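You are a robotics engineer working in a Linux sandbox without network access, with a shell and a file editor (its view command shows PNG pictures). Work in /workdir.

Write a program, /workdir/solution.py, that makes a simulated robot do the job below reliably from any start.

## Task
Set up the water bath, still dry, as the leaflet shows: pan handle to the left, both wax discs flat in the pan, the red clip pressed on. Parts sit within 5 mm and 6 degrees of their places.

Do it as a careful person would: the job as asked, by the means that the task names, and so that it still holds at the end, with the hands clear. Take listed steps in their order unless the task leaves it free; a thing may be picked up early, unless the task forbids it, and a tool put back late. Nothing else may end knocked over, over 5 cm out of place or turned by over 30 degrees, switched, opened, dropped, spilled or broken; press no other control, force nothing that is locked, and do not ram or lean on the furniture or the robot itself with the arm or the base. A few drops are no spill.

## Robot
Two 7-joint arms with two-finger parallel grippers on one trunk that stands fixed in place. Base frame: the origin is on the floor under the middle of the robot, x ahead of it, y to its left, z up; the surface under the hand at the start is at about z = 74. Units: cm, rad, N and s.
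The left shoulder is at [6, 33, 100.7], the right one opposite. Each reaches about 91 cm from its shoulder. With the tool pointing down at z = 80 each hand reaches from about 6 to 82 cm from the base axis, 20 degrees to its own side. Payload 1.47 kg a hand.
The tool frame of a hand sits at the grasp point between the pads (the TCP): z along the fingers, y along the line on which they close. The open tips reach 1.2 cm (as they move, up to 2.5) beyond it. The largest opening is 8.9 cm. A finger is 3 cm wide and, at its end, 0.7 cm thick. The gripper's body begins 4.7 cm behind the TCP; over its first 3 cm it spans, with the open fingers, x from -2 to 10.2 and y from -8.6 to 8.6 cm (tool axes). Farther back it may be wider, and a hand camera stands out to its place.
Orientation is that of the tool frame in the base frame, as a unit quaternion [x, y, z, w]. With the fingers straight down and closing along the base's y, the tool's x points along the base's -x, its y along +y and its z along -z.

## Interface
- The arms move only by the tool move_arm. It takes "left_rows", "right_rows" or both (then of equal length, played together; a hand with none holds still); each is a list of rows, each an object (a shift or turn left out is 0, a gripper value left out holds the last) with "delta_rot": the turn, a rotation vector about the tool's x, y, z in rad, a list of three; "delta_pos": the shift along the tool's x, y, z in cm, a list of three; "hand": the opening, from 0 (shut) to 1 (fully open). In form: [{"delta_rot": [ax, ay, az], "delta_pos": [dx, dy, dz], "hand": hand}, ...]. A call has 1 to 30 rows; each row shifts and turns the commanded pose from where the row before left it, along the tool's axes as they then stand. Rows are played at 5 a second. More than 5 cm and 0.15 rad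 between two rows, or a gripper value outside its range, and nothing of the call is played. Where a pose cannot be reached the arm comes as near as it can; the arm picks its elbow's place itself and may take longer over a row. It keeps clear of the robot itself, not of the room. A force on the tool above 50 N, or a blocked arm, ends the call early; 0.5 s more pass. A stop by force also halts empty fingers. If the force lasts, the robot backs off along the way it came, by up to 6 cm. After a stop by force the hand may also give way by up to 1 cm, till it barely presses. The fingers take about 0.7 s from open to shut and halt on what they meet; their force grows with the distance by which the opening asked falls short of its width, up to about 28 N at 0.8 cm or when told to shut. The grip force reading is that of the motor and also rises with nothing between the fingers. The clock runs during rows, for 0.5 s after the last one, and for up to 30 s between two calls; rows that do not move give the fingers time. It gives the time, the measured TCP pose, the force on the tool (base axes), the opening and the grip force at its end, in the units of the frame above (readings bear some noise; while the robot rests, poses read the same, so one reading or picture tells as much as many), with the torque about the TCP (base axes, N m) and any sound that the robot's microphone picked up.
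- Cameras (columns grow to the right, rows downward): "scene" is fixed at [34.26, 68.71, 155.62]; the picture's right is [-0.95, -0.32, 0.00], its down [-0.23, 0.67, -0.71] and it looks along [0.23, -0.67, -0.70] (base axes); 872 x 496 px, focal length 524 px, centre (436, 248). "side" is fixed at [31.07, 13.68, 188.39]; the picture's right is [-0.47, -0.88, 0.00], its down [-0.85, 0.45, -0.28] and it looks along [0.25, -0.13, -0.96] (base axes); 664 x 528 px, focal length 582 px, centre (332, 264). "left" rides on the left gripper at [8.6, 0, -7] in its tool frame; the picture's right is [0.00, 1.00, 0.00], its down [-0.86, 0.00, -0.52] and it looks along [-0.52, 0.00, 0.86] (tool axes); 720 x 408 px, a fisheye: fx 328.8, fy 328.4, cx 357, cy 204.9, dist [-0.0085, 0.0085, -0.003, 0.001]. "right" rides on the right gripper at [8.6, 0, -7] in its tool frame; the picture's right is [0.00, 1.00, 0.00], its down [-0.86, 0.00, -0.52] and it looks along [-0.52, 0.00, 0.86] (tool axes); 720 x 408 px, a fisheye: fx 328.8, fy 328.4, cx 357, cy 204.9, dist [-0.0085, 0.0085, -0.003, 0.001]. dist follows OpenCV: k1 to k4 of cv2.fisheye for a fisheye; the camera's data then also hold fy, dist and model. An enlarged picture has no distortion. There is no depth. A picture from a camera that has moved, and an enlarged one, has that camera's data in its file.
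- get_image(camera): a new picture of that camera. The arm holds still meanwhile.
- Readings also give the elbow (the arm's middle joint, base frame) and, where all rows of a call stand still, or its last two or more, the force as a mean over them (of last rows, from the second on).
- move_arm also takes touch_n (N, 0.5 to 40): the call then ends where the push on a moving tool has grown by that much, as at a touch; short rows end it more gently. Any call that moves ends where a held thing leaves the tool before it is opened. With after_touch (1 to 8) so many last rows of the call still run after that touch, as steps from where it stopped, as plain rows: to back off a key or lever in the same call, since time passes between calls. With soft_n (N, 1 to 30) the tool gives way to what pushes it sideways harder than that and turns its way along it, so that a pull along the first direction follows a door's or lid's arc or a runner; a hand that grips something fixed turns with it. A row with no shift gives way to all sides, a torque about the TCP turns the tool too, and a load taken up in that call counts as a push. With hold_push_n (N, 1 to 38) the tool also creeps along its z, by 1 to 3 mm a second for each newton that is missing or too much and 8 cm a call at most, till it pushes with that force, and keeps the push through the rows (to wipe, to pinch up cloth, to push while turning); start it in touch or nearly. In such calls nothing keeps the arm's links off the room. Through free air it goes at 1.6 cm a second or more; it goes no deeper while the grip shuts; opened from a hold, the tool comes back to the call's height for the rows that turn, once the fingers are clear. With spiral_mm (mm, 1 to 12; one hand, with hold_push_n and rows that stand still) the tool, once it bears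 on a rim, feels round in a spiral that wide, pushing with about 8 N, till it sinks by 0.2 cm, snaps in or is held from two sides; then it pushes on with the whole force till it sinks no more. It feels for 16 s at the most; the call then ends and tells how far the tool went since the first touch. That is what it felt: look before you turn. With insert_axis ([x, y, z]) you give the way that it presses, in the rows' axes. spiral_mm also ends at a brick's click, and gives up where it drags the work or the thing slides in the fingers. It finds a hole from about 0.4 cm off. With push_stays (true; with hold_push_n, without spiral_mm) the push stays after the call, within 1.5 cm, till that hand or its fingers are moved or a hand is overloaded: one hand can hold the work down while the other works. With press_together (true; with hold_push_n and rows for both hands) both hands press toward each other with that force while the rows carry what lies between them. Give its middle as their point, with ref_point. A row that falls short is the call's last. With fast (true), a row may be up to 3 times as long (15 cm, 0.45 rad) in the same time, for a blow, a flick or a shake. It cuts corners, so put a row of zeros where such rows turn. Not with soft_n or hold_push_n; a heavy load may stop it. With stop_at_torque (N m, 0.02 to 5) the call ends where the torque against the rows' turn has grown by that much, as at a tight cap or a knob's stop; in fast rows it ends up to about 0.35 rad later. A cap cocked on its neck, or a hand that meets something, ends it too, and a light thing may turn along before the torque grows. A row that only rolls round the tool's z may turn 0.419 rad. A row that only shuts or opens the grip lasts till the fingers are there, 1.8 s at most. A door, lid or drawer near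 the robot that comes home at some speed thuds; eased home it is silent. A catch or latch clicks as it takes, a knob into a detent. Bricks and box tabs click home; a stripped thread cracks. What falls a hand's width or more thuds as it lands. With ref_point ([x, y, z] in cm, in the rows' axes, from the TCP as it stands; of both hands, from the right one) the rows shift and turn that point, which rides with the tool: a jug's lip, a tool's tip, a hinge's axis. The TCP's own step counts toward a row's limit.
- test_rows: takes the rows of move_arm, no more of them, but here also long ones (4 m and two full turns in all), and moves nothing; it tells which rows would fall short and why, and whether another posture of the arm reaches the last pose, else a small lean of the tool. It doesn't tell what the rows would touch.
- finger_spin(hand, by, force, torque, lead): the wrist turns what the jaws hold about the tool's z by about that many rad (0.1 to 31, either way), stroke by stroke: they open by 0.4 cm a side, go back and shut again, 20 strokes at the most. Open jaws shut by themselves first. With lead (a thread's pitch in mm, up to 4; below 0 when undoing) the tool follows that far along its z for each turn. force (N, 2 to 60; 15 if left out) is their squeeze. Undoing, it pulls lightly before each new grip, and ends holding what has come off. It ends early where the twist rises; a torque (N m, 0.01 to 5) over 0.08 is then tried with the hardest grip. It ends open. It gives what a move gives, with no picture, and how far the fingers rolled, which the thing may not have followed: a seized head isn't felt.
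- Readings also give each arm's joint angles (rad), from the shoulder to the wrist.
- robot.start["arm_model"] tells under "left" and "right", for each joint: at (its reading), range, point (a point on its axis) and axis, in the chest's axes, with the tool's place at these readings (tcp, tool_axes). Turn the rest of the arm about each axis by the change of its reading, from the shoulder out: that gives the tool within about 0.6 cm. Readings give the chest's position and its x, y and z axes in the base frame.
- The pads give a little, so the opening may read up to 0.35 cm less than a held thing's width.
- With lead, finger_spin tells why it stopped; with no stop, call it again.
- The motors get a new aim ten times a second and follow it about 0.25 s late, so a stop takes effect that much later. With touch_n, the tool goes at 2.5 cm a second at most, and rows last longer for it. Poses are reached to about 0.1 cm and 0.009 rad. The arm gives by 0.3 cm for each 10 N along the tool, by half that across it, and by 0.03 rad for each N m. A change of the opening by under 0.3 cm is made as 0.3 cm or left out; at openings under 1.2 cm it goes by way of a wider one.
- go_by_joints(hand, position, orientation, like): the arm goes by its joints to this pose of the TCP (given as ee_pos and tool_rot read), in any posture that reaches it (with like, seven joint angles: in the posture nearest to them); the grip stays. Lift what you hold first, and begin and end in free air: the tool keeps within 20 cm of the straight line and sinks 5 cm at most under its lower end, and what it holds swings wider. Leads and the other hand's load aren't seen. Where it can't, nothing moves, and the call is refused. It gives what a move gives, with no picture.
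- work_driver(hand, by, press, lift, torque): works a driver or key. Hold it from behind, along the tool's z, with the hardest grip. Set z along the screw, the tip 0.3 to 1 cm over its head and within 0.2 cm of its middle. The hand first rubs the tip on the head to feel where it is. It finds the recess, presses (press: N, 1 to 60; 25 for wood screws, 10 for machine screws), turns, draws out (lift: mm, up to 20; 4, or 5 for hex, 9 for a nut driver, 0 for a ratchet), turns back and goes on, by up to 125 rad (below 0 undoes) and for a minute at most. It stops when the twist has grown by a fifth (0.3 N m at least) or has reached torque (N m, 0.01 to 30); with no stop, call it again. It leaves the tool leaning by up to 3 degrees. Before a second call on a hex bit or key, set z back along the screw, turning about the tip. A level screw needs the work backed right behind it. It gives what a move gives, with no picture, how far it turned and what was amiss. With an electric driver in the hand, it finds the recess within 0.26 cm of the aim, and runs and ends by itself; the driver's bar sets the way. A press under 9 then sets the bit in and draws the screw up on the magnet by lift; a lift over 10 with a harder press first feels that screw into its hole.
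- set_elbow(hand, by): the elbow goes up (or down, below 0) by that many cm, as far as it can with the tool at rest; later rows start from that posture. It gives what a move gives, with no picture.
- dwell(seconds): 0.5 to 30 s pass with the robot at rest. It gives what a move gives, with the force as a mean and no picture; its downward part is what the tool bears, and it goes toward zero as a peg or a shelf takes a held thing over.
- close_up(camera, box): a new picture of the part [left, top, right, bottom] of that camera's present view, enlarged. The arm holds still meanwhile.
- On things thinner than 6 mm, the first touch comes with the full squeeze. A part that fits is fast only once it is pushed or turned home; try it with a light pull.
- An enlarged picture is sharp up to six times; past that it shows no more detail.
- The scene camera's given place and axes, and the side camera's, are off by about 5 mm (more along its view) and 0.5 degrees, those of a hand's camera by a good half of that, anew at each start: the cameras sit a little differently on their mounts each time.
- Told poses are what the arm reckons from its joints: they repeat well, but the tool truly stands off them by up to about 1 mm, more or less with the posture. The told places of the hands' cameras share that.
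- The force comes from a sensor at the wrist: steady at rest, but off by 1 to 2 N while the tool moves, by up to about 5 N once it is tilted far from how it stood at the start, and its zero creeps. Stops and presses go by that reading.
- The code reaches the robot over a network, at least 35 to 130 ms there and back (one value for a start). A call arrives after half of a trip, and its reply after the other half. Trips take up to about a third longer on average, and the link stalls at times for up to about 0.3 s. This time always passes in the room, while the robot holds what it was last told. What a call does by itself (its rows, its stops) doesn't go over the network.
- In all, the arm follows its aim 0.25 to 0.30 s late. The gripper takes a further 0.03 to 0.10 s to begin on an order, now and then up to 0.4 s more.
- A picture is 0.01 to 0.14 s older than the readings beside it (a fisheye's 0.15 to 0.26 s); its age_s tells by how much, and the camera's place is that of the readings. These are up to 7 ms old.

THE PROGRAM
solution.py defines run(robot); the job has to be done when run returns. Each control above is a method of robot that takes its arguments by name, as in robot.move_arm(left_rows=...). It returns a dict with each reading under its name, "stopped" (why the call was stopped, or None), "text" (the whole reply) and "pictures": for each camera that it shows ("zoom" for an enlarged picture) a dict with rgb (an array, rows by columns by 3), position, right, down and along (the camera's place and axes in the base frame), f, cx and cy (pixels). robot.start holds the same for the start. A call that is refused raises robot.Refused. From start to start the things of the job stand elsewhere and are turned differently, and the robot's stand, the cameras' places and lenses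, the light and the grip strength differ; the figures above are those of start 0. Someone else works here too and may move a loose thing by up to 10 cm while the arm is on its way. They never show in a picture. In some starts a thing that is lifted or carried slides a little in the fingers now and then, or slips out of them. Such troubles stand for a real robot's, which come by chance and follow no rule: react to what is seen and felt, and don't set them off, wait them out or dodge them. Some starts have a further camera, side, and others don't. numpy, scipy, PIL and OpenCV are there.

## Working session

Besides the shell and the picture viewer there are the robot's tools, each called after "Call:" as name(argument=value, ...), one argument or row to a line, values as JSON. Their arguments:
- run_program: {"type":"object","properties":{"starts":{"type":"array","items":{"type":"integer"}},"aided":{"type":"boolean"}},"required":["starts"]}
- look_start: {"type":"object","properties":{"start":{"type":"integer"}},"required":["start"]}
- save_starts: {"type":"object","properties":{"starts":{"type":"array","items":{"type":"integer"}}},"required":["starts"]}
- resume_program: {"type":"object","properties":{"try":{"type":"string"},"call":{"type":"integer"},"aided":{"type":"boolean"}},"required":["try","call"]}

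Start 0 reads:
clock: 0.0
left_ee_pos: [38.17, 8.67, 110.93]
left_tool_rot: [0.001, 1.0, 0.001, 0.0]
left_contact_force: [0.0, 0.0, 0.0]
left_wrist_torque: [0.0, 0.0, 0.0]
left_finger_gap: 8.88
left_grip_force: 0.0
left_joint angles: [0.738, -0.244, -0.075, 1.888, -0.019, 1.497, -2.478]
left_elbow: [4.81, 34.68, 130.38]
right_ee_pos: [44.2, -21.25, 110.39]
right_tool_rot: [0.0, 1.0, 0.0, 0.0]
right_contact_force: [0.0, 0.0, 0.0]
right_wrist_torque: [0.0, 0.0, 0.0]
right_finger_gap: 8.88
right_grip_force: 0.1
right_joint angles: [1.691, -0.641, -0.977, 1.885, -0.52, 1.642, -2.361]
right_elbow: [12.09, -47.48, 125.89]
chest position: [-0.0, 0.01, 100.7]
chest axes: [[1.0, -0.0002, 0.0], [0.0002, 1.0, 0.0], [0.0, 0.0, 1.0]]
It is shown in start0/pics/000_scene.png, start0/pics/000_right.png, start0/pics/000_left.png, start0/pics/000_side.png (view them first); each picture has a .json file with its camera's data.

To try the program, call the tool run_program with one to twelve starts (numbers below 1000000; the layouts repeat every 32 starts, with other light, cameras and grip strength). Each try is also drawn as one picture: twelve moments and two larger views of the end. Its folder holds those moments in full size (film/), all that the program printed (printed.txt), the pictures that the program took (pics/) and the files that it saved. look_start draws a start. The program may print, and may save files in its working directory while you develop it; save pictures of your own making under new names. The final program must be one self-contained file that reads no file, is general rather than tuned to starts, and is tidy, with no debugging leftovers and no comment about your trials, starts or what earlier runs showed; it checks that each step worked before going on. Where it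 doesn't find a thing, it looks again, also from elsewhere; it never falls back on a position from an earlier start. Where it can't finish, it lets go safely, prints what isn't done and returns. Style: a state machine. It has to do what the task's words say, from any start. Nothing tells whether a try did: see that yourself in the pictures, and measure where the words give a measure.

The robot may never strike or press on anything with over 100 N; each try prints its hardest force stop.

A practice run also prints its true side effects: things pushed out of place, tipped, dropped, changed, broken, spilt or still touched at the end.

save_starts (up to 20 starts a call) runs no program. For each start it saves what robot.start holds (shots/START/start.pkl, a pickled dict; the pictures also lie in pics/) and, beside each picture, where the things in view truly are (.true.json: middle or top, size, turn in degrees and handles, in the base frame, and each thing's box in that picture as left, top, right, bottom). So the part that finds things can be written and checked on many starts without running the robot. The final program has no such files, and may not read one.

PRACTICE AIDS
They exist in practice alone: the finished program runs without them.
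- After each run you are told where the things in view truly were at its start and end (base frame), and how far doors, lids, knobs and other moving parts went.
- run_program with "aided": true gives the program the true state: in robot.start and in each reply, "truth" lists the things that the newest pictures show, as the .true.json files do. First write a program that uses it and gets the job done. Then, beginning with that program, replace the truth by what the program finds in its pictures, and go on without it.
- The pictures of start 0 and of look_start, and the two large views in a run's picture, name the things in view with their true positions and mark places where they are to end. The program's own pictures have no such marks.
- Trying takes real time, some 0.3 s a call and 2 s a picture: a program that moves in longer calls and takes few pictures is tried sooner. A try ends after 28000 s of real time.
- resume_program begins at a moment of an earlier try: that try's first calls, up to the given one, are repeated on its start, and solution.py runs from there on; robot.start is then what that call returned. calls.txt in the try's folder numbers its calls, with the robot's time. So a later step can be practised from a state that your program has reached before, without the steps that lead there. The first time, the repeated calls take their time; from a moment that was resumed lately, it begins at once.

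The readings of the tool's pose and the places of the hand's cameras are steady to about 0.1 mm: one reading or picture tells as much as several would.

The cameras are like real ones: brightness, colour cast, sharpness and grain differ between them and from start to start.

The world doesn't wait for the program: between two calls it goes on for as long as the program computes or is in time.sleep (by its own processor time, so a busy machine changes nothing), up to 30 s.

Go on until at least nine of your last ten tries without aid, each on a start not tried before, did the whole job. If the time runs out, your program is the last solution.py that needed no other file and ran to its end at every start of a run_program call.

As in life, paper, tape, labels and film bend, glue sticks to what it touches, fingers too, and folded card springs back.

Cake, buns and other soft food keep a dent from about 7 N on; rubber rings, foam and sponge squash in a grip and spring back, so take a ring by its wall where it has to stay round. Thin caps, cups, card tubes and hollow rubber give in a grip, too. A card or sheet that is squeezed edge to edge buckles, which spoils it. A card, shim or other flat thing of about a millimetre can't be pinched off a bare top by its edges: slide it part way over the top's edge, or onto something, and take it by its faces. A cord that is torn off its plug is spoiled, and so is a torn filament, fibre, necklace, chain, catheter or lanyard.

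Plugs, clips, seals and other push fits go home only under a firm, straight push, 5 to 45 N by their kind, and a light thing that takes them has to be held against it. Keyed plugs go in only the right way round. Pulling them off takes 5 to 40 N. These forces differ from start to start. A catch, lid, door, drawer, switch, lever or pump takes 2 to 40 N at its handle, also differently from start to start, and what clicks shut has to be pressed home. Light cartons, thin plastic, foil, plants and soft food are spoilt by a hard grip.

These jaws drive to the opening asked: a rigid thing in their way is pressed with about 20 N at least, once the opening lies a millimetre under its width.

```bash
cd /workdir; ls -laR . | head -50; cat start0/pics/*.json; nproc; free -g; python3 -c "import cv2, scipy, numpy; print(cv2.__version__, scipy.__version__, numpy.__version__)"; python3 --version
```

```text
.:
total 16
drwxr-xr-x  4 agent agent 4096 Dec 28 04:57 .
drwxr-xr-x 22 root  root  4096 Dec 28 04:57 ..
drwxr-xr-x  2 agent agent 4096 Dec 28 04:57 pics
drwxr-xr-x  3 agent agent 4096 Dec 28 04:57 start0

./pics:
total 8
drwxr-xr-x 2 agent agent 4096 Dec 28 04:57 .
drwxr-xr-x 4 agent agent 4096 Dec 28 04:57 ..

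./start0:
total 12
drwxr-xr-x 3 agent agent 4096 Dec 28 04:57 .
drwxr-xr-x 4 agent agent 4096 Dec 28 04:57 ..
drwxr-xr-x 2 agent agent 4096 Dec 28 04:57 pics

./start0/pics:
total 1780
drwxr-xr-x 2 agent agent   4096 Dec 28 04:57 .
drwxr-xr-x 3 agent agent   4096 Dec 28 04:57 ..
-rw-r--r-- 1 agent agent    264 Jan  1  1970 000_left.json
-rw-r--r-- 1 agent agent 347892 Jan  1  1970 000_left.png
-rw-r--r-- 1 agent agent    267 Jan  1  1970 000_right.json
-rw-r--r-- 1 agent agent 370105 Jan  1  1970 000_right.png
-rw-r--r-- 1 agent agent    196 Jan  1  1970 000_scene.json
-rw-r--r-- 1 agent agent 593584 Jan  1  1970 000_scene.png
-rw-r--r-- 1 agent agent    197 Jan  1  1970 000_side.json
-rw-r--r-- 1 agent agent 482854 Jan  1  1970 000_side.png
{"position": [29.52, 8.62, 118.0], "right": [0.0017, 1.0, 0.0018], "down": [0.8554, -0.0023, 0.518], "along": [0.518, 0.0007, -0.8554], "f": 328.8, "cx": 357.0, "cy": 204.9, "fy": 328.4, "dist": [-0.0085, 0.0085, -0.003, 0.001], "model": "fisheye", "age_s": 0.236}{"position": [35.53, -21.29, 117.47], "right": [0.0003, 1.0, 0.0002], "down": [0.8559, -0.0003, 0.5172], "along": [0.5172, -0.0, -0.8559], "f": 328.8, "cx": 357.0, "cy": 204.9, "fy": 328.4, "dist": [-0.0085, 0.0085, -0.003, 0.001], "model": "fisheye", "age_s": 0.162}{"position": [34.26, 68.71, 155.62], "right": [-0.9471, -0.3208, 0.0], "down": [-0.2253, 0.6652, -0.7119], "along": [0.2284, -0.6742, -0.7023], "f": 524.2, "cx": 436.0, "cy": 248.0, "age_s": 0.03}{"position": [31.07, 13.68, 188.39], "right": [-0.4718, -0.8817, 0.0], "down": [-0.8467, 0.4531, -0.2788], "along": [0.2458, -0.1315, -0.9604], "f": 582.5, "cx": 332.0, "cy": 264.0, "age_s": 0.032}2
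               total        used        free      shared  buff/cache   available
Mem:               3           0           3           0           0           3
Swap:              0           0           0
4.12.0 1.16.1 2.3.5
Python 3.13.15
```

View /workdir/start0/pics/000_scene.png

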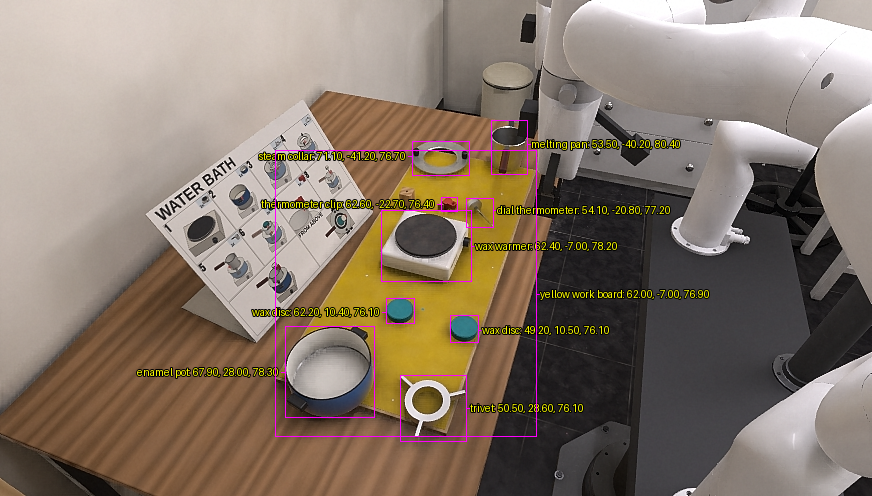

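View /workdir/start0/pics/000_right.png

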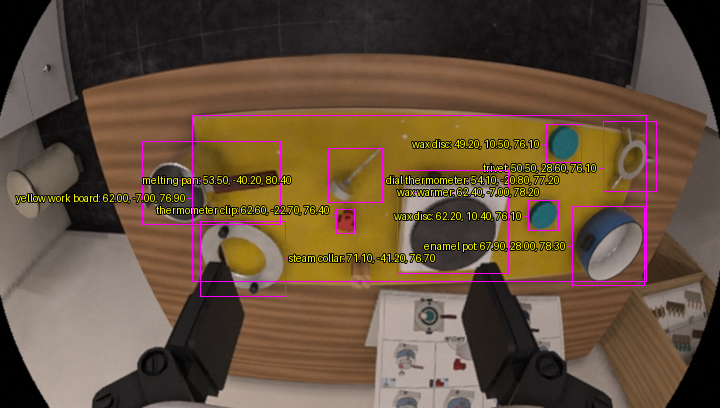

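View /workdir/start0/pics/000_left.png

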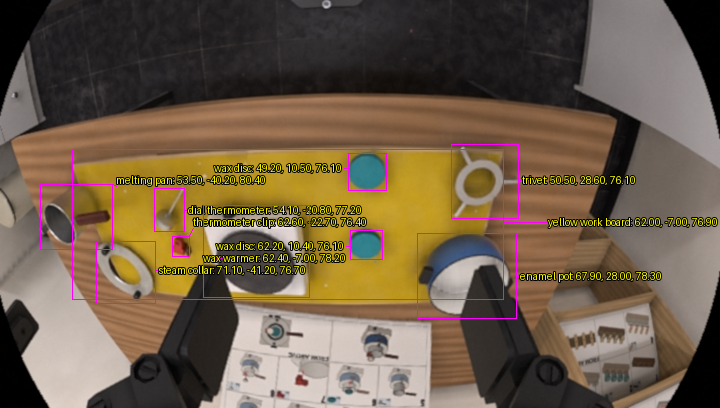

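View /workdir/start0/pics/000_side.png

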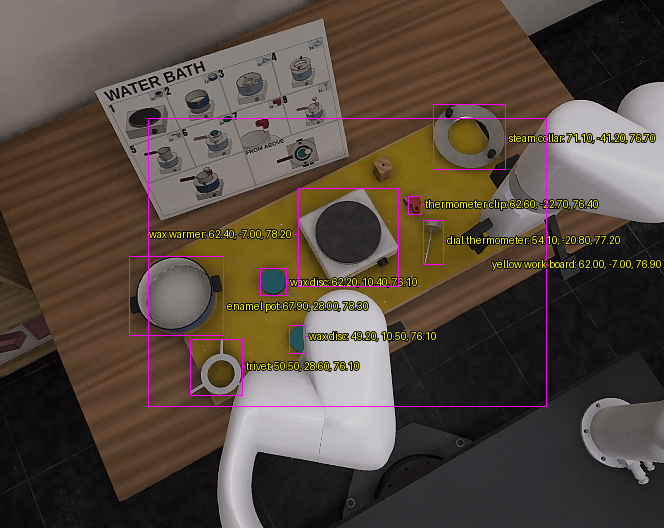

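```bash
cd /workdir; cat > solution.py <<'EOF'
import numpy as np
def run(robot):
    print(robot.start.keys())
    print(robot.start.get("text"))
    print(robot.start["arm_model"])
    for k,v in robot.start.items():
        if k not in ("pictures","text","arm_model"): print(k,v)
    robot.close_up(camera="side", box=[90,10,360,225])
    robot.close_up(camera="side", box=[95,60,215,160])
    robot.close_up(camera="side", box=[215,25,335,125])
    robot.close_up(camera="side", box=[130,120,250,220])
    robot.close_up(camera="side", box=[235,85,355,185])
    robot.close_up(camera="side", box=[350,140,470,270])
    robot.close_up(camera="scene", box=[380,110,540,240])
    robot.close_up(camera="scene", box=[270,300,490,450])
    r=robot.close_up(camera="scene", box=[370,190,500,290])
    print(r)
EOF
```

```text
(no output)
```

Call:
run_program(
  starts=[0],
  aided=true,
)

```text
start 0: the program ran to its end; ended at 1 s after 9 calls; force stops 0; side effects: none; picture: runs/001_start0/film.png
truly, at the start (base frame, cm): enamel pot middle [67.9, 28.0, 78.3], turned 167.0 degrees; trivet middle [50.5, 28.6, 76.1], turned 93.0 degrees; steam collar middle [71.1, -41.2, 76.7], turned -77.0 degrees; melting pan middle [53.5, -40.2, 80.4], turned -83.0 degrees; wax disc middle [49.2, 10.5, 76.1], turned -114.0 degrees; wax disc middle [62.2, 10.4, 76.1], turned 8.0 degrees; dial thermometer middle [54.1, -20.8, 77.2], turned 48.0 degrees; thermometer clip middle [62.6, -22.7, 76.4], turned -18.0 degrees; wax warmer middle [62.4, -7.0, 78.2], turned -90.0 degrees; yellow work board middle [62.0, -7.0, 76.9], turned -90.0 degrees
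truly, at the end (base frame, cm): enamel pot middle [67.9, 28.0, 78.3], turned 167.0 degrees; trivet middle [50.5, 28.6, 76.1], turned 93.0 degrees; steam collar middle [71.1, -41.2, 76.7], turned -77.0 degrees; melting pan middle [53.5, -40.2, 80.4], turned -83.0 degrees; wax disc middle [49.2, 10.5, 76.1], turned -114.0 degrees; wax disc middle [62.2, 10.4, 76.1], turned 8.0 degrees; dial thermometer middle [54.1, -20.8, 77.2], turned 48.0 degrees; thermometer clip middle [62.6, -22.7, 76.4], turned -18.0 degrees; wax warmer middle [62.4, -7.0, 78.2], turned -90.0 degrees; yellow work board middle [62.0, -7.0, 76.9], turned -90.0 degrees
ze': [10.4, 11.6, 1.6], 'yaw': 93.0, 'tilt': 0, 'foot_top_z': [75.3, 76.9]}, {'name': 'steam collar', 'centre': [71.1, -41.2, 76.7], 'size': [15.2, 15.2, 2.9], 'yaw': -77.0, 'tilt': 0, 'foot_top_z': [75.3, 78.2]}, {'name': 'melting pan', 'centre': [53.5, -40.2, 80.4], 'size': [19.3, 9.0, 10.2], 'yaw': -83.0, 'tilt': 0, 'foot_top_z': [75.3, 85.5], 'handles': [[52.9, -35.1, 83.1]]}, {'name': 'wax disc', 'centre': [49.2, 10.5, 76.1], 'size': [5.2, 5.2, 1.6], 'yaw': -114.0, 'tilt': 0, 'foot_top_z': [75.3, 76.9]}, {'name': 'wax disc', 'centre': [62.2, 10.4, 76.1], 'size': [5.2, 5.2, 1.6], 'yaw': 8.0, 'tilt': 0, 'foot_top_z': [75.3, 76.9]}, {'name': 'dial thermometer', 'centre': [54.1, -20.8, 77.2], 'size': [3.8, 3.8, 8.8], 'yaw': 48.0, 'tilt': 90, 'foot_top_z': [75.3, 79.1]}, {'name': 'thermometer clip', 'centre': [62.6, -22.7, 76.4], 'size': [3.3, 2.4, 2.2], 'yaw': -18.0, 'tilt': 0, 'foot_top_z': [75.3, 77.5]}, {'name': 'wax warmer', 'centre': [62.4, -7.0, 78.2], 'size': [15.0, 16.2, 5.8], 'yaw': -90.0, 'tilt': 0, 'foot_top_z': [75.3, 81.1]}, {'name': 'yellow work board', 'centre': [62.0, -7.0, 76.9], 'size': [76.0, 32.0, 5.8], 'yaw': -90.0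, 'tilt': 0, 'foot_top_z': [74.0, 79.8]}], 'pictures': {'zoom': {'position': array([ 34.26,  68.71, 155.62]), 'right': array([-0.9471, -0.3208,  0.    ]), 'down': array([-0.2253,  0.6652, -0.7119]), 'along': array([ 0.2284, -0.6742, -0.7023]), 'f': 2600.2, 'cx': 441.0, 'cy': 287.7, 'age_s': 0.028, 'rgb': array([[[169, 160, 153],
        [179, 169, 163],
        [178, 169, 164],
        ...,
        [141, 111,  22],
        [142, 111,  24],
        [142, 112,  24]],

       [[180, 171, 165],
        [179, 170, 165],
        [178, 169, 165],
        ...,
        [142, 110,  23],
        [143, 111,  24],
        [141, 110,  22]],

       [[176, 167, 163],
        [177, 168, 163],
        [177, 167, 163],
        ...,
        [142, 110,  23],
        [143, 111,  24],
        [141, 110,  23]],

       ...,

       [[151, 118,  25],
        [151, 118,  25],
        [152, 118,  25],
        ...,
        [132,  97,  71],
        [133, 100,  73],
        [133,  97,  72]],

       [[152, 119,  26],
        [152, 118,  25],
        [152, 119,  25],
        ...,
        [133,  99,  73],
        [134,  99,  74],
        [134,  98,  74]],

       [[153, 120,  28],
        [152, 119,  26],
        [152, 119,  26],
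        ...,
        [132,  97,  70],
        [131,  95,  69],
        [132,  96,  71]]], shape=(496, 872, 3), dtype=uint8)}}}
```

Call:
save_starts(
  starts=[0,1,2,3,4,5,6,7,8,9,10,11],
)

```text
shots/0: start.pkl, pics/000_scene.true.json, pics/000_right.true.json, pics/000_left.true.json, pics/000_side.true.json
shots/1: start.pkl, pics/000_scene.true.json, pics/000_right.true.json, pics/000_left.true.json, pics/000_side.true.json
shots/2: start.pkl, pics/000_scene.true.json, pics/000_right.true.json, pics/000_left.true.json, pics/000_side.true.json
shots/3: start.pkl, pics/000_scene.true.json, pics/000_right.true.json, pics/000_left.true.json, pics/000_side.true.json
shots/4: start.pkl, pics/000_scene.true.json, pics/000_right.true.json, pics/000_left.true.json, pics/000_side.true.json
shots/5: start.pkl, pics/000_scene.true.json, pics/000_right.true.json, pics/000_left.true.json, pics/000_side.true.json
shots/6: start.pkl, pics/000_scene.true.json, pics/000_right.true.json, pics/000_left.true.json, pics/000_side.true.json
shots/7: start.pkl, pics/000_scene.true.json, pics/000_right.true.json, pics/000_left.true.json, pics/000_side.true.json
shots/8: start.pkl, pics/000_scene.true.json, pics/000_right.true.json, pics/000_left.true.json, pics/000_side.true.json
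shots/9: start.pkl, pics/000_scene.true.json, pics/000_right.true.json, pics/000_left.true.json, pics/000_side.true.json
shots/10: start.pkl, pics/000_scene.true.json, pics/000_right.true.json, pics/000_left.true.json, pics/000_side.true.json
shots/11: start.pkl, pics/000_scene.true.json, pics/000_right.true.json, pics/000_left.true.json, pics/000_side.true.json
```

```bash
cd /workdir; ls -R runs/001_start0 | head -60; head -c 6000 runs/001_start0/printed.txt; cat runs/001_start0/calls.txt
```

```text
runs/001_start0:
calls.txt
film
film.png
pics
printed.txt
solution.py

runs/001_start0/film:
00_0s.png
01_0s.png
02_0s.png
03_0s.png
04_0s.png
05_0s.png
06_1s.png
07_1s.png
08_1s.png
09_1s.png
10_1s.png
11_1s.png

runs/001_start0/pics:
000_left.json
000_left.png
000_right.json
000_right.png
000_scene.json
000_scene.png
000_side.json
000_side.png
001_zoom.json
001_zoom.png
002_zoom.json
002_zoom.png
003_zoom.json
003_zoom.png
004_zoom.json
004_zoom.png
005_zoom.json
005_zoom.png
006_zoom.json
006_zoom.png
007_zoom.json
007_zoom.png
008_zoom.json
008_zoom.png
009_zoom.json
009_zoom.png
dict_keys(['stopped', 'text', 'clock', 'left_ee_pos', 'left_tool_rot', 'left_contact_force', 'left_wrist_torque', 'left_finger_gap', 'left_grip_force', 'left_joint angles', 'left_elbow', 'right_ee_pos', 'right_tool_rot', 'right_contact_force', 'right_wrist_torque', 'right_finger_gap', 'right_grip_force', 'right_joint angles', 'right_elbow', 'chest position', 'chest axes', 'truth', 'pictures', 'arm_model'])
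clock: 0.0
left_ee_pos: [38.17, 8.67, 110.93]
left_tool_rot: [0.001, 1.0, 0.001, 0.0]
left_contact_force: [0.0, 0.0, 0.0]
left_wrist_torque: [0.0, 0.0, 0.0]
left_finger_gap: 8.88
left_grip_force: 0.0
left_joint angles: [0.738, -0.244, -0.075, 1.888, -0.019, 1.497, -2.478]
left_elbow: [4.81, 34.68, 130.38]
right_ee_pos: [44.2, -21.25, 110.39]
right_tool_rot: [0.0, 1.0, 0.0, 0.0]
right_contact_force: [0.0, 0.0, 0.0]
right_wrist_torque: [0.0, 0.0, 0.0]
right_finger_gap: 8.88
right_grip_force: 0.1
right_joint angles: [1.691, -0.641, -0.977, 1.885, -0.52, 1.642, -2.361]
right_elbow: [12.09, -47.48, 125.89]
chest position: [-0.0, 0.01, 100.7]
chest axes: [[1.0, -0.0002, 0.0], [0.0002, 1.0, 0.0], [0.0, 0.0, 1.0]]
{'left': {'at': [0.73758, -0.2447, -0.07592, 1.8881, -0.01972, 1.49784, -2.47819], 'range': [[-3.05433, 3.05433], [-2.02458, 2.05949], [-3.05433, 3.05433], [-0.05236, 3.15905], [-3.05433, 3.05433], [-1.65806, 3.10669], [-3.05433, 3.05433]], 'point': [[6.0, 33.0, 0.0], [6.0, 33.0, 0.0], [0.75, 37.78, 28.43], [4.77, 34.65, 29.7], [32.18, 13.33, 34.92], [32.18, 13.33, 34.92], [38.16, 8.65, 25.22]], 'axis': [[0.0, 0.0, -1.0], [0.6725, 0.7401, 0.0], [0.1793, -0.163, -0.9702], [0.6162, 0.7874, -0.0184], [-0.7846, 0.6157, 0.0731], [0.6174, 0.7866, 0.0013], [-0.0006, -0.0012, 1.0]], 'slides': [False, False, False, False, False, False, False], 'tcp': [38.17, 8.67, 10.24], 'tool_axes': [[-1.0, 0.002, -0.0006], [0.002, 1.0, 0.0012], [0.0006, 0.0012, -1.0]]}, 'right': {'at': [1.69175, -0.64088, -0.97738, 1.88461, -0.51993, 1.64201, -2.36108], 'range': [[-3.05433, 3.05433], [-2.02458, 2.05949], [-3.05433, 3.05433], [-0.05236, 3.15905], [-3.05433, 3.05433], [-1.65806, 3.10669], [-3.05433, 3.05433]], 'point': [[6.0, -33.0, 0.0], [6.0, -33.0, 0.0], [8.11, -50.39, 23.48], [12.15, -47.53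, 25.24], [38.81, -26.57, 34.37], [38.81, -26.57, 34.37], [44.21, -21.23, 24.67]], 'axis': [[0.0, 0.0, 1.0], [-0.9927, -0.1207, 0.0], [0.0722, -0.5936, 0.8015], [-0.6354, 0.5921, 0.4957], [0.709, 0.7016, 0.0707], [-0.7034, 0.7108, 0.0001], [-0.0003, -0.0002, -1.0]], 'slides': [False, False, False, False, False, False, False], 'tcp': [44.2, -21.23, 9.69], 'tool_axes': [[-1.0, 0.0004, 0.0003], [0.0004, 1.0, -0.0002], [-0.0003, -0.0002, -1.0]]}}
stopped None
clock 0.0
left_ee_pos [38.17, 8.67, 110.93]
left_tool_rot [0.001, 1.0, 0.001, 0.0]
left_contact_force [0.0, 0.0, 0.0]
left_wrist_torque [0.0, 0.0, 0.0]
left_finger_gap 8.88
left_grip_force 0.0
left_joint angles [0.738, -0.244, -0.075, 1.888, -0.019, 1.497, -2.478]
left_elbow [4.81, 34.68, 130.38]
right_ee_pos [44.2, -21.25, 110.39]
right_tool_rot [0.0, 1.0, 0.0, 0.0]
right_contact_force [0.0, 0.0, 0.0]
right_wrist_torque [0.0, 0.0, 0.0]
right_finger_gap 8.88
right_grip_force 0.1
right_joint angles [1.691, -0.641, -0.977, 1.885, -0.52, 1.642, -2.361]
right_elbow [12.09, -47.48, 125.89]
chest position [-0.0, 0.01, 100.7]
chest axes [[1.0, -0.0002, 0.0], [0.0002, 1.0, 0.0], [0.0, 0.0, 1.0]]
truth [{'name': 'enamel pot', 'centre': [67.9, 28.0, 78.3], 'size': [14.5, 17.6, 6.0], 'yaw': 167.0, 'tilt': 0, 'foot_top_z': [75.3, 81.3]}, {'name': 'trivet', 'centre': [50.5, 28.6, 76.1], 'size': [10.4, 11.6, 1.6], 'yaw': 93.0, 'tilt': 0, 'foot_top_z': [75.3, 76.9]}, {'name': 'steam collar', 'centre': [71.1, -41.2, 76.7], 'size': [15.2, 15.2, 2.9], 'yaw': -77.0, 'tilt': 0, 'foot_top_z': [75.3, 78.2]}, {'name': 'melting pan', 'centre': [53.5, -40.2, 80.4], 'size': [19.3, 9.0, 10.2], 'yaw': -83.0, 'tilt': 0, 'foot_top_z': [75.3, 85.5], 'handles': [[52.9, -35.1, 83.1]]}, {'name': 'wax disc', 'centre': [49.2, 10.5, 76.1], 'size': [5.2, 5.2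, 1.6], 'yaw': -114.0, 'tilt': 0, 'foot_top_z': [75.3, 76.9]}, {'name': 'wax disc', 'centre': [62.2, 10.4, 76.1], 'size': [5.2, 5.2, 1.6], 'yaw': 8.0, 'tilt': 0, 'foot_top_z': [75.3, 76.9]}, {'name': 'dial thermometer', 'centre': [54.1, -20.8, 77.2], 'size': [3.8, 3.8, 8.8], 'yaw': 48.0, 'tilt': 90, 'foot_top_z': [75.3, 79.1]}, {'name': 'thermometer clip', 'centre': [62.6, -22.7, 76.4], 'size': [3.3, 2.4, 2.2], 'yaw': -18.0, 'tilt': 0, 'foot_top_z': [75.3, 77.5]}, {'name': 'wax warmer', 'centre': [62.4, -7.0, 78.2], 'size': [15.0, 16.2, 5.8], 'yaw': -90.0, 'tilt': 0, 'foot_top_z': [75.3, 81.1]}, {'name': 'yellow work board', 'centre': [62.0, -7.0, 76.9], 'size': [76.0, 32.0, 5.8], 'yaw': -90.0, 'tilt': 0, 'foot_top_z': [74.0, 79.8]}]
{'stopped': None, 'text': '4.96 times; it has an f, cx and cy of its own', '4.96 times; it has an f, cx and cy of its own': '', 'truth': [{'name': 'enamel pot', 'centre': [67.9, 28.0, 78.3], 'size': [14.5, 17.6, 6.0], 'yaw': 167.0, 'tilt': 0, 'foot_top_z': [75.3, 81.3]}, {'name': 'trivet', 'centre': [50.5, 28.6, 76.1], 'size': [10.4, 11.6, 1.6], 'yaw': 93.0, 'tilt': 0, 'foot_top_z': [75.3, 76.9]}, {'name': 'steam collar', 'centre': [71.1, -41.2, 76.7], 'size': [15.2, 15.2, 2.9], 'yaw': -77.0, 'tilt': 0, 'foot_top_z': [75.3, 78.2]}, {'name': 'melting pan', 'centre': [53.5, -40.2, 80.4], 'size': [19.3, 9.0, 10.2], 'yaw': -83.0, 'tilt': 0, 'foot_top_z': [75.3, 85.5], 'handles': [[52.9, -35.1, 83.1]]}, {'name': 'wax disc', 'centre': [49.2, 10.5, 76.1], 'size': [5.2, 5.2, 1.6], 'yaw': -114.0, 'tilt': 0, 'foot_top_z': [75.3, 76.9]}, {'name': 'wax disc', 'centre': [62.2, 10.4, 76.1], 'size': [5.2, 5.2, 1.6], 'yaw': 8.0, 'tilt': 0, 'foot_top_z': [75.3, 76.9]}, {'name': 'dial thermometer', 'centre': [54.1, -20.8, 77.2], 'size': [3.8, 3.8, 8.8], 'yaw':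 48.0, 'tilt': 90, 'foot_top_z': [75.3, 79.1]}, {'name': 'thermometer clip', 'centre': [62.6, -22.7, 76.4], 'size': [3.3, 2.4, 2.2], 'yaw': -18.0, 'tilt': 0, 'foot_top_z': [75.3, 77.5]1 0.1 s close_up
2 0.2 s close_up
3 0.3 s close_up
4 0.4 s close_up
5 0.5 s close_up
6 0.6 s close_up
7 0.7 s close_up
8 0.8 s close_up
9 0.9 s close_up
```

View /workdir/runs/001_start0/pics/001_zoom.png

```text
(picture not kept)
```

View /workdir/runs/001_start0/pics/002_zoom.png

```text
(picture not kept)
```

View /workdir/runs/001_start0/pics/003_zoom.png

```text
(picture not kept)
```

View /workdir/runs/001_start0/pics/004_zoom.png

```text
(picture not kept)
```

View /workdir/runs/001_start0/pics/005_zoom.png

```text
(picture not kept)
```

View /workdir/runs/001_start0/pics/006_zoom.png

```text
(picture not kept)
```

View /workdir/runs/001_start0/pics/007_zoom.png

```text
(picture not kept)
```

View /workdir/runs/001_start0/pics/008_zoom.png

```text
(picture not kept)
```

View /workdir/runs/001_start0/film.png

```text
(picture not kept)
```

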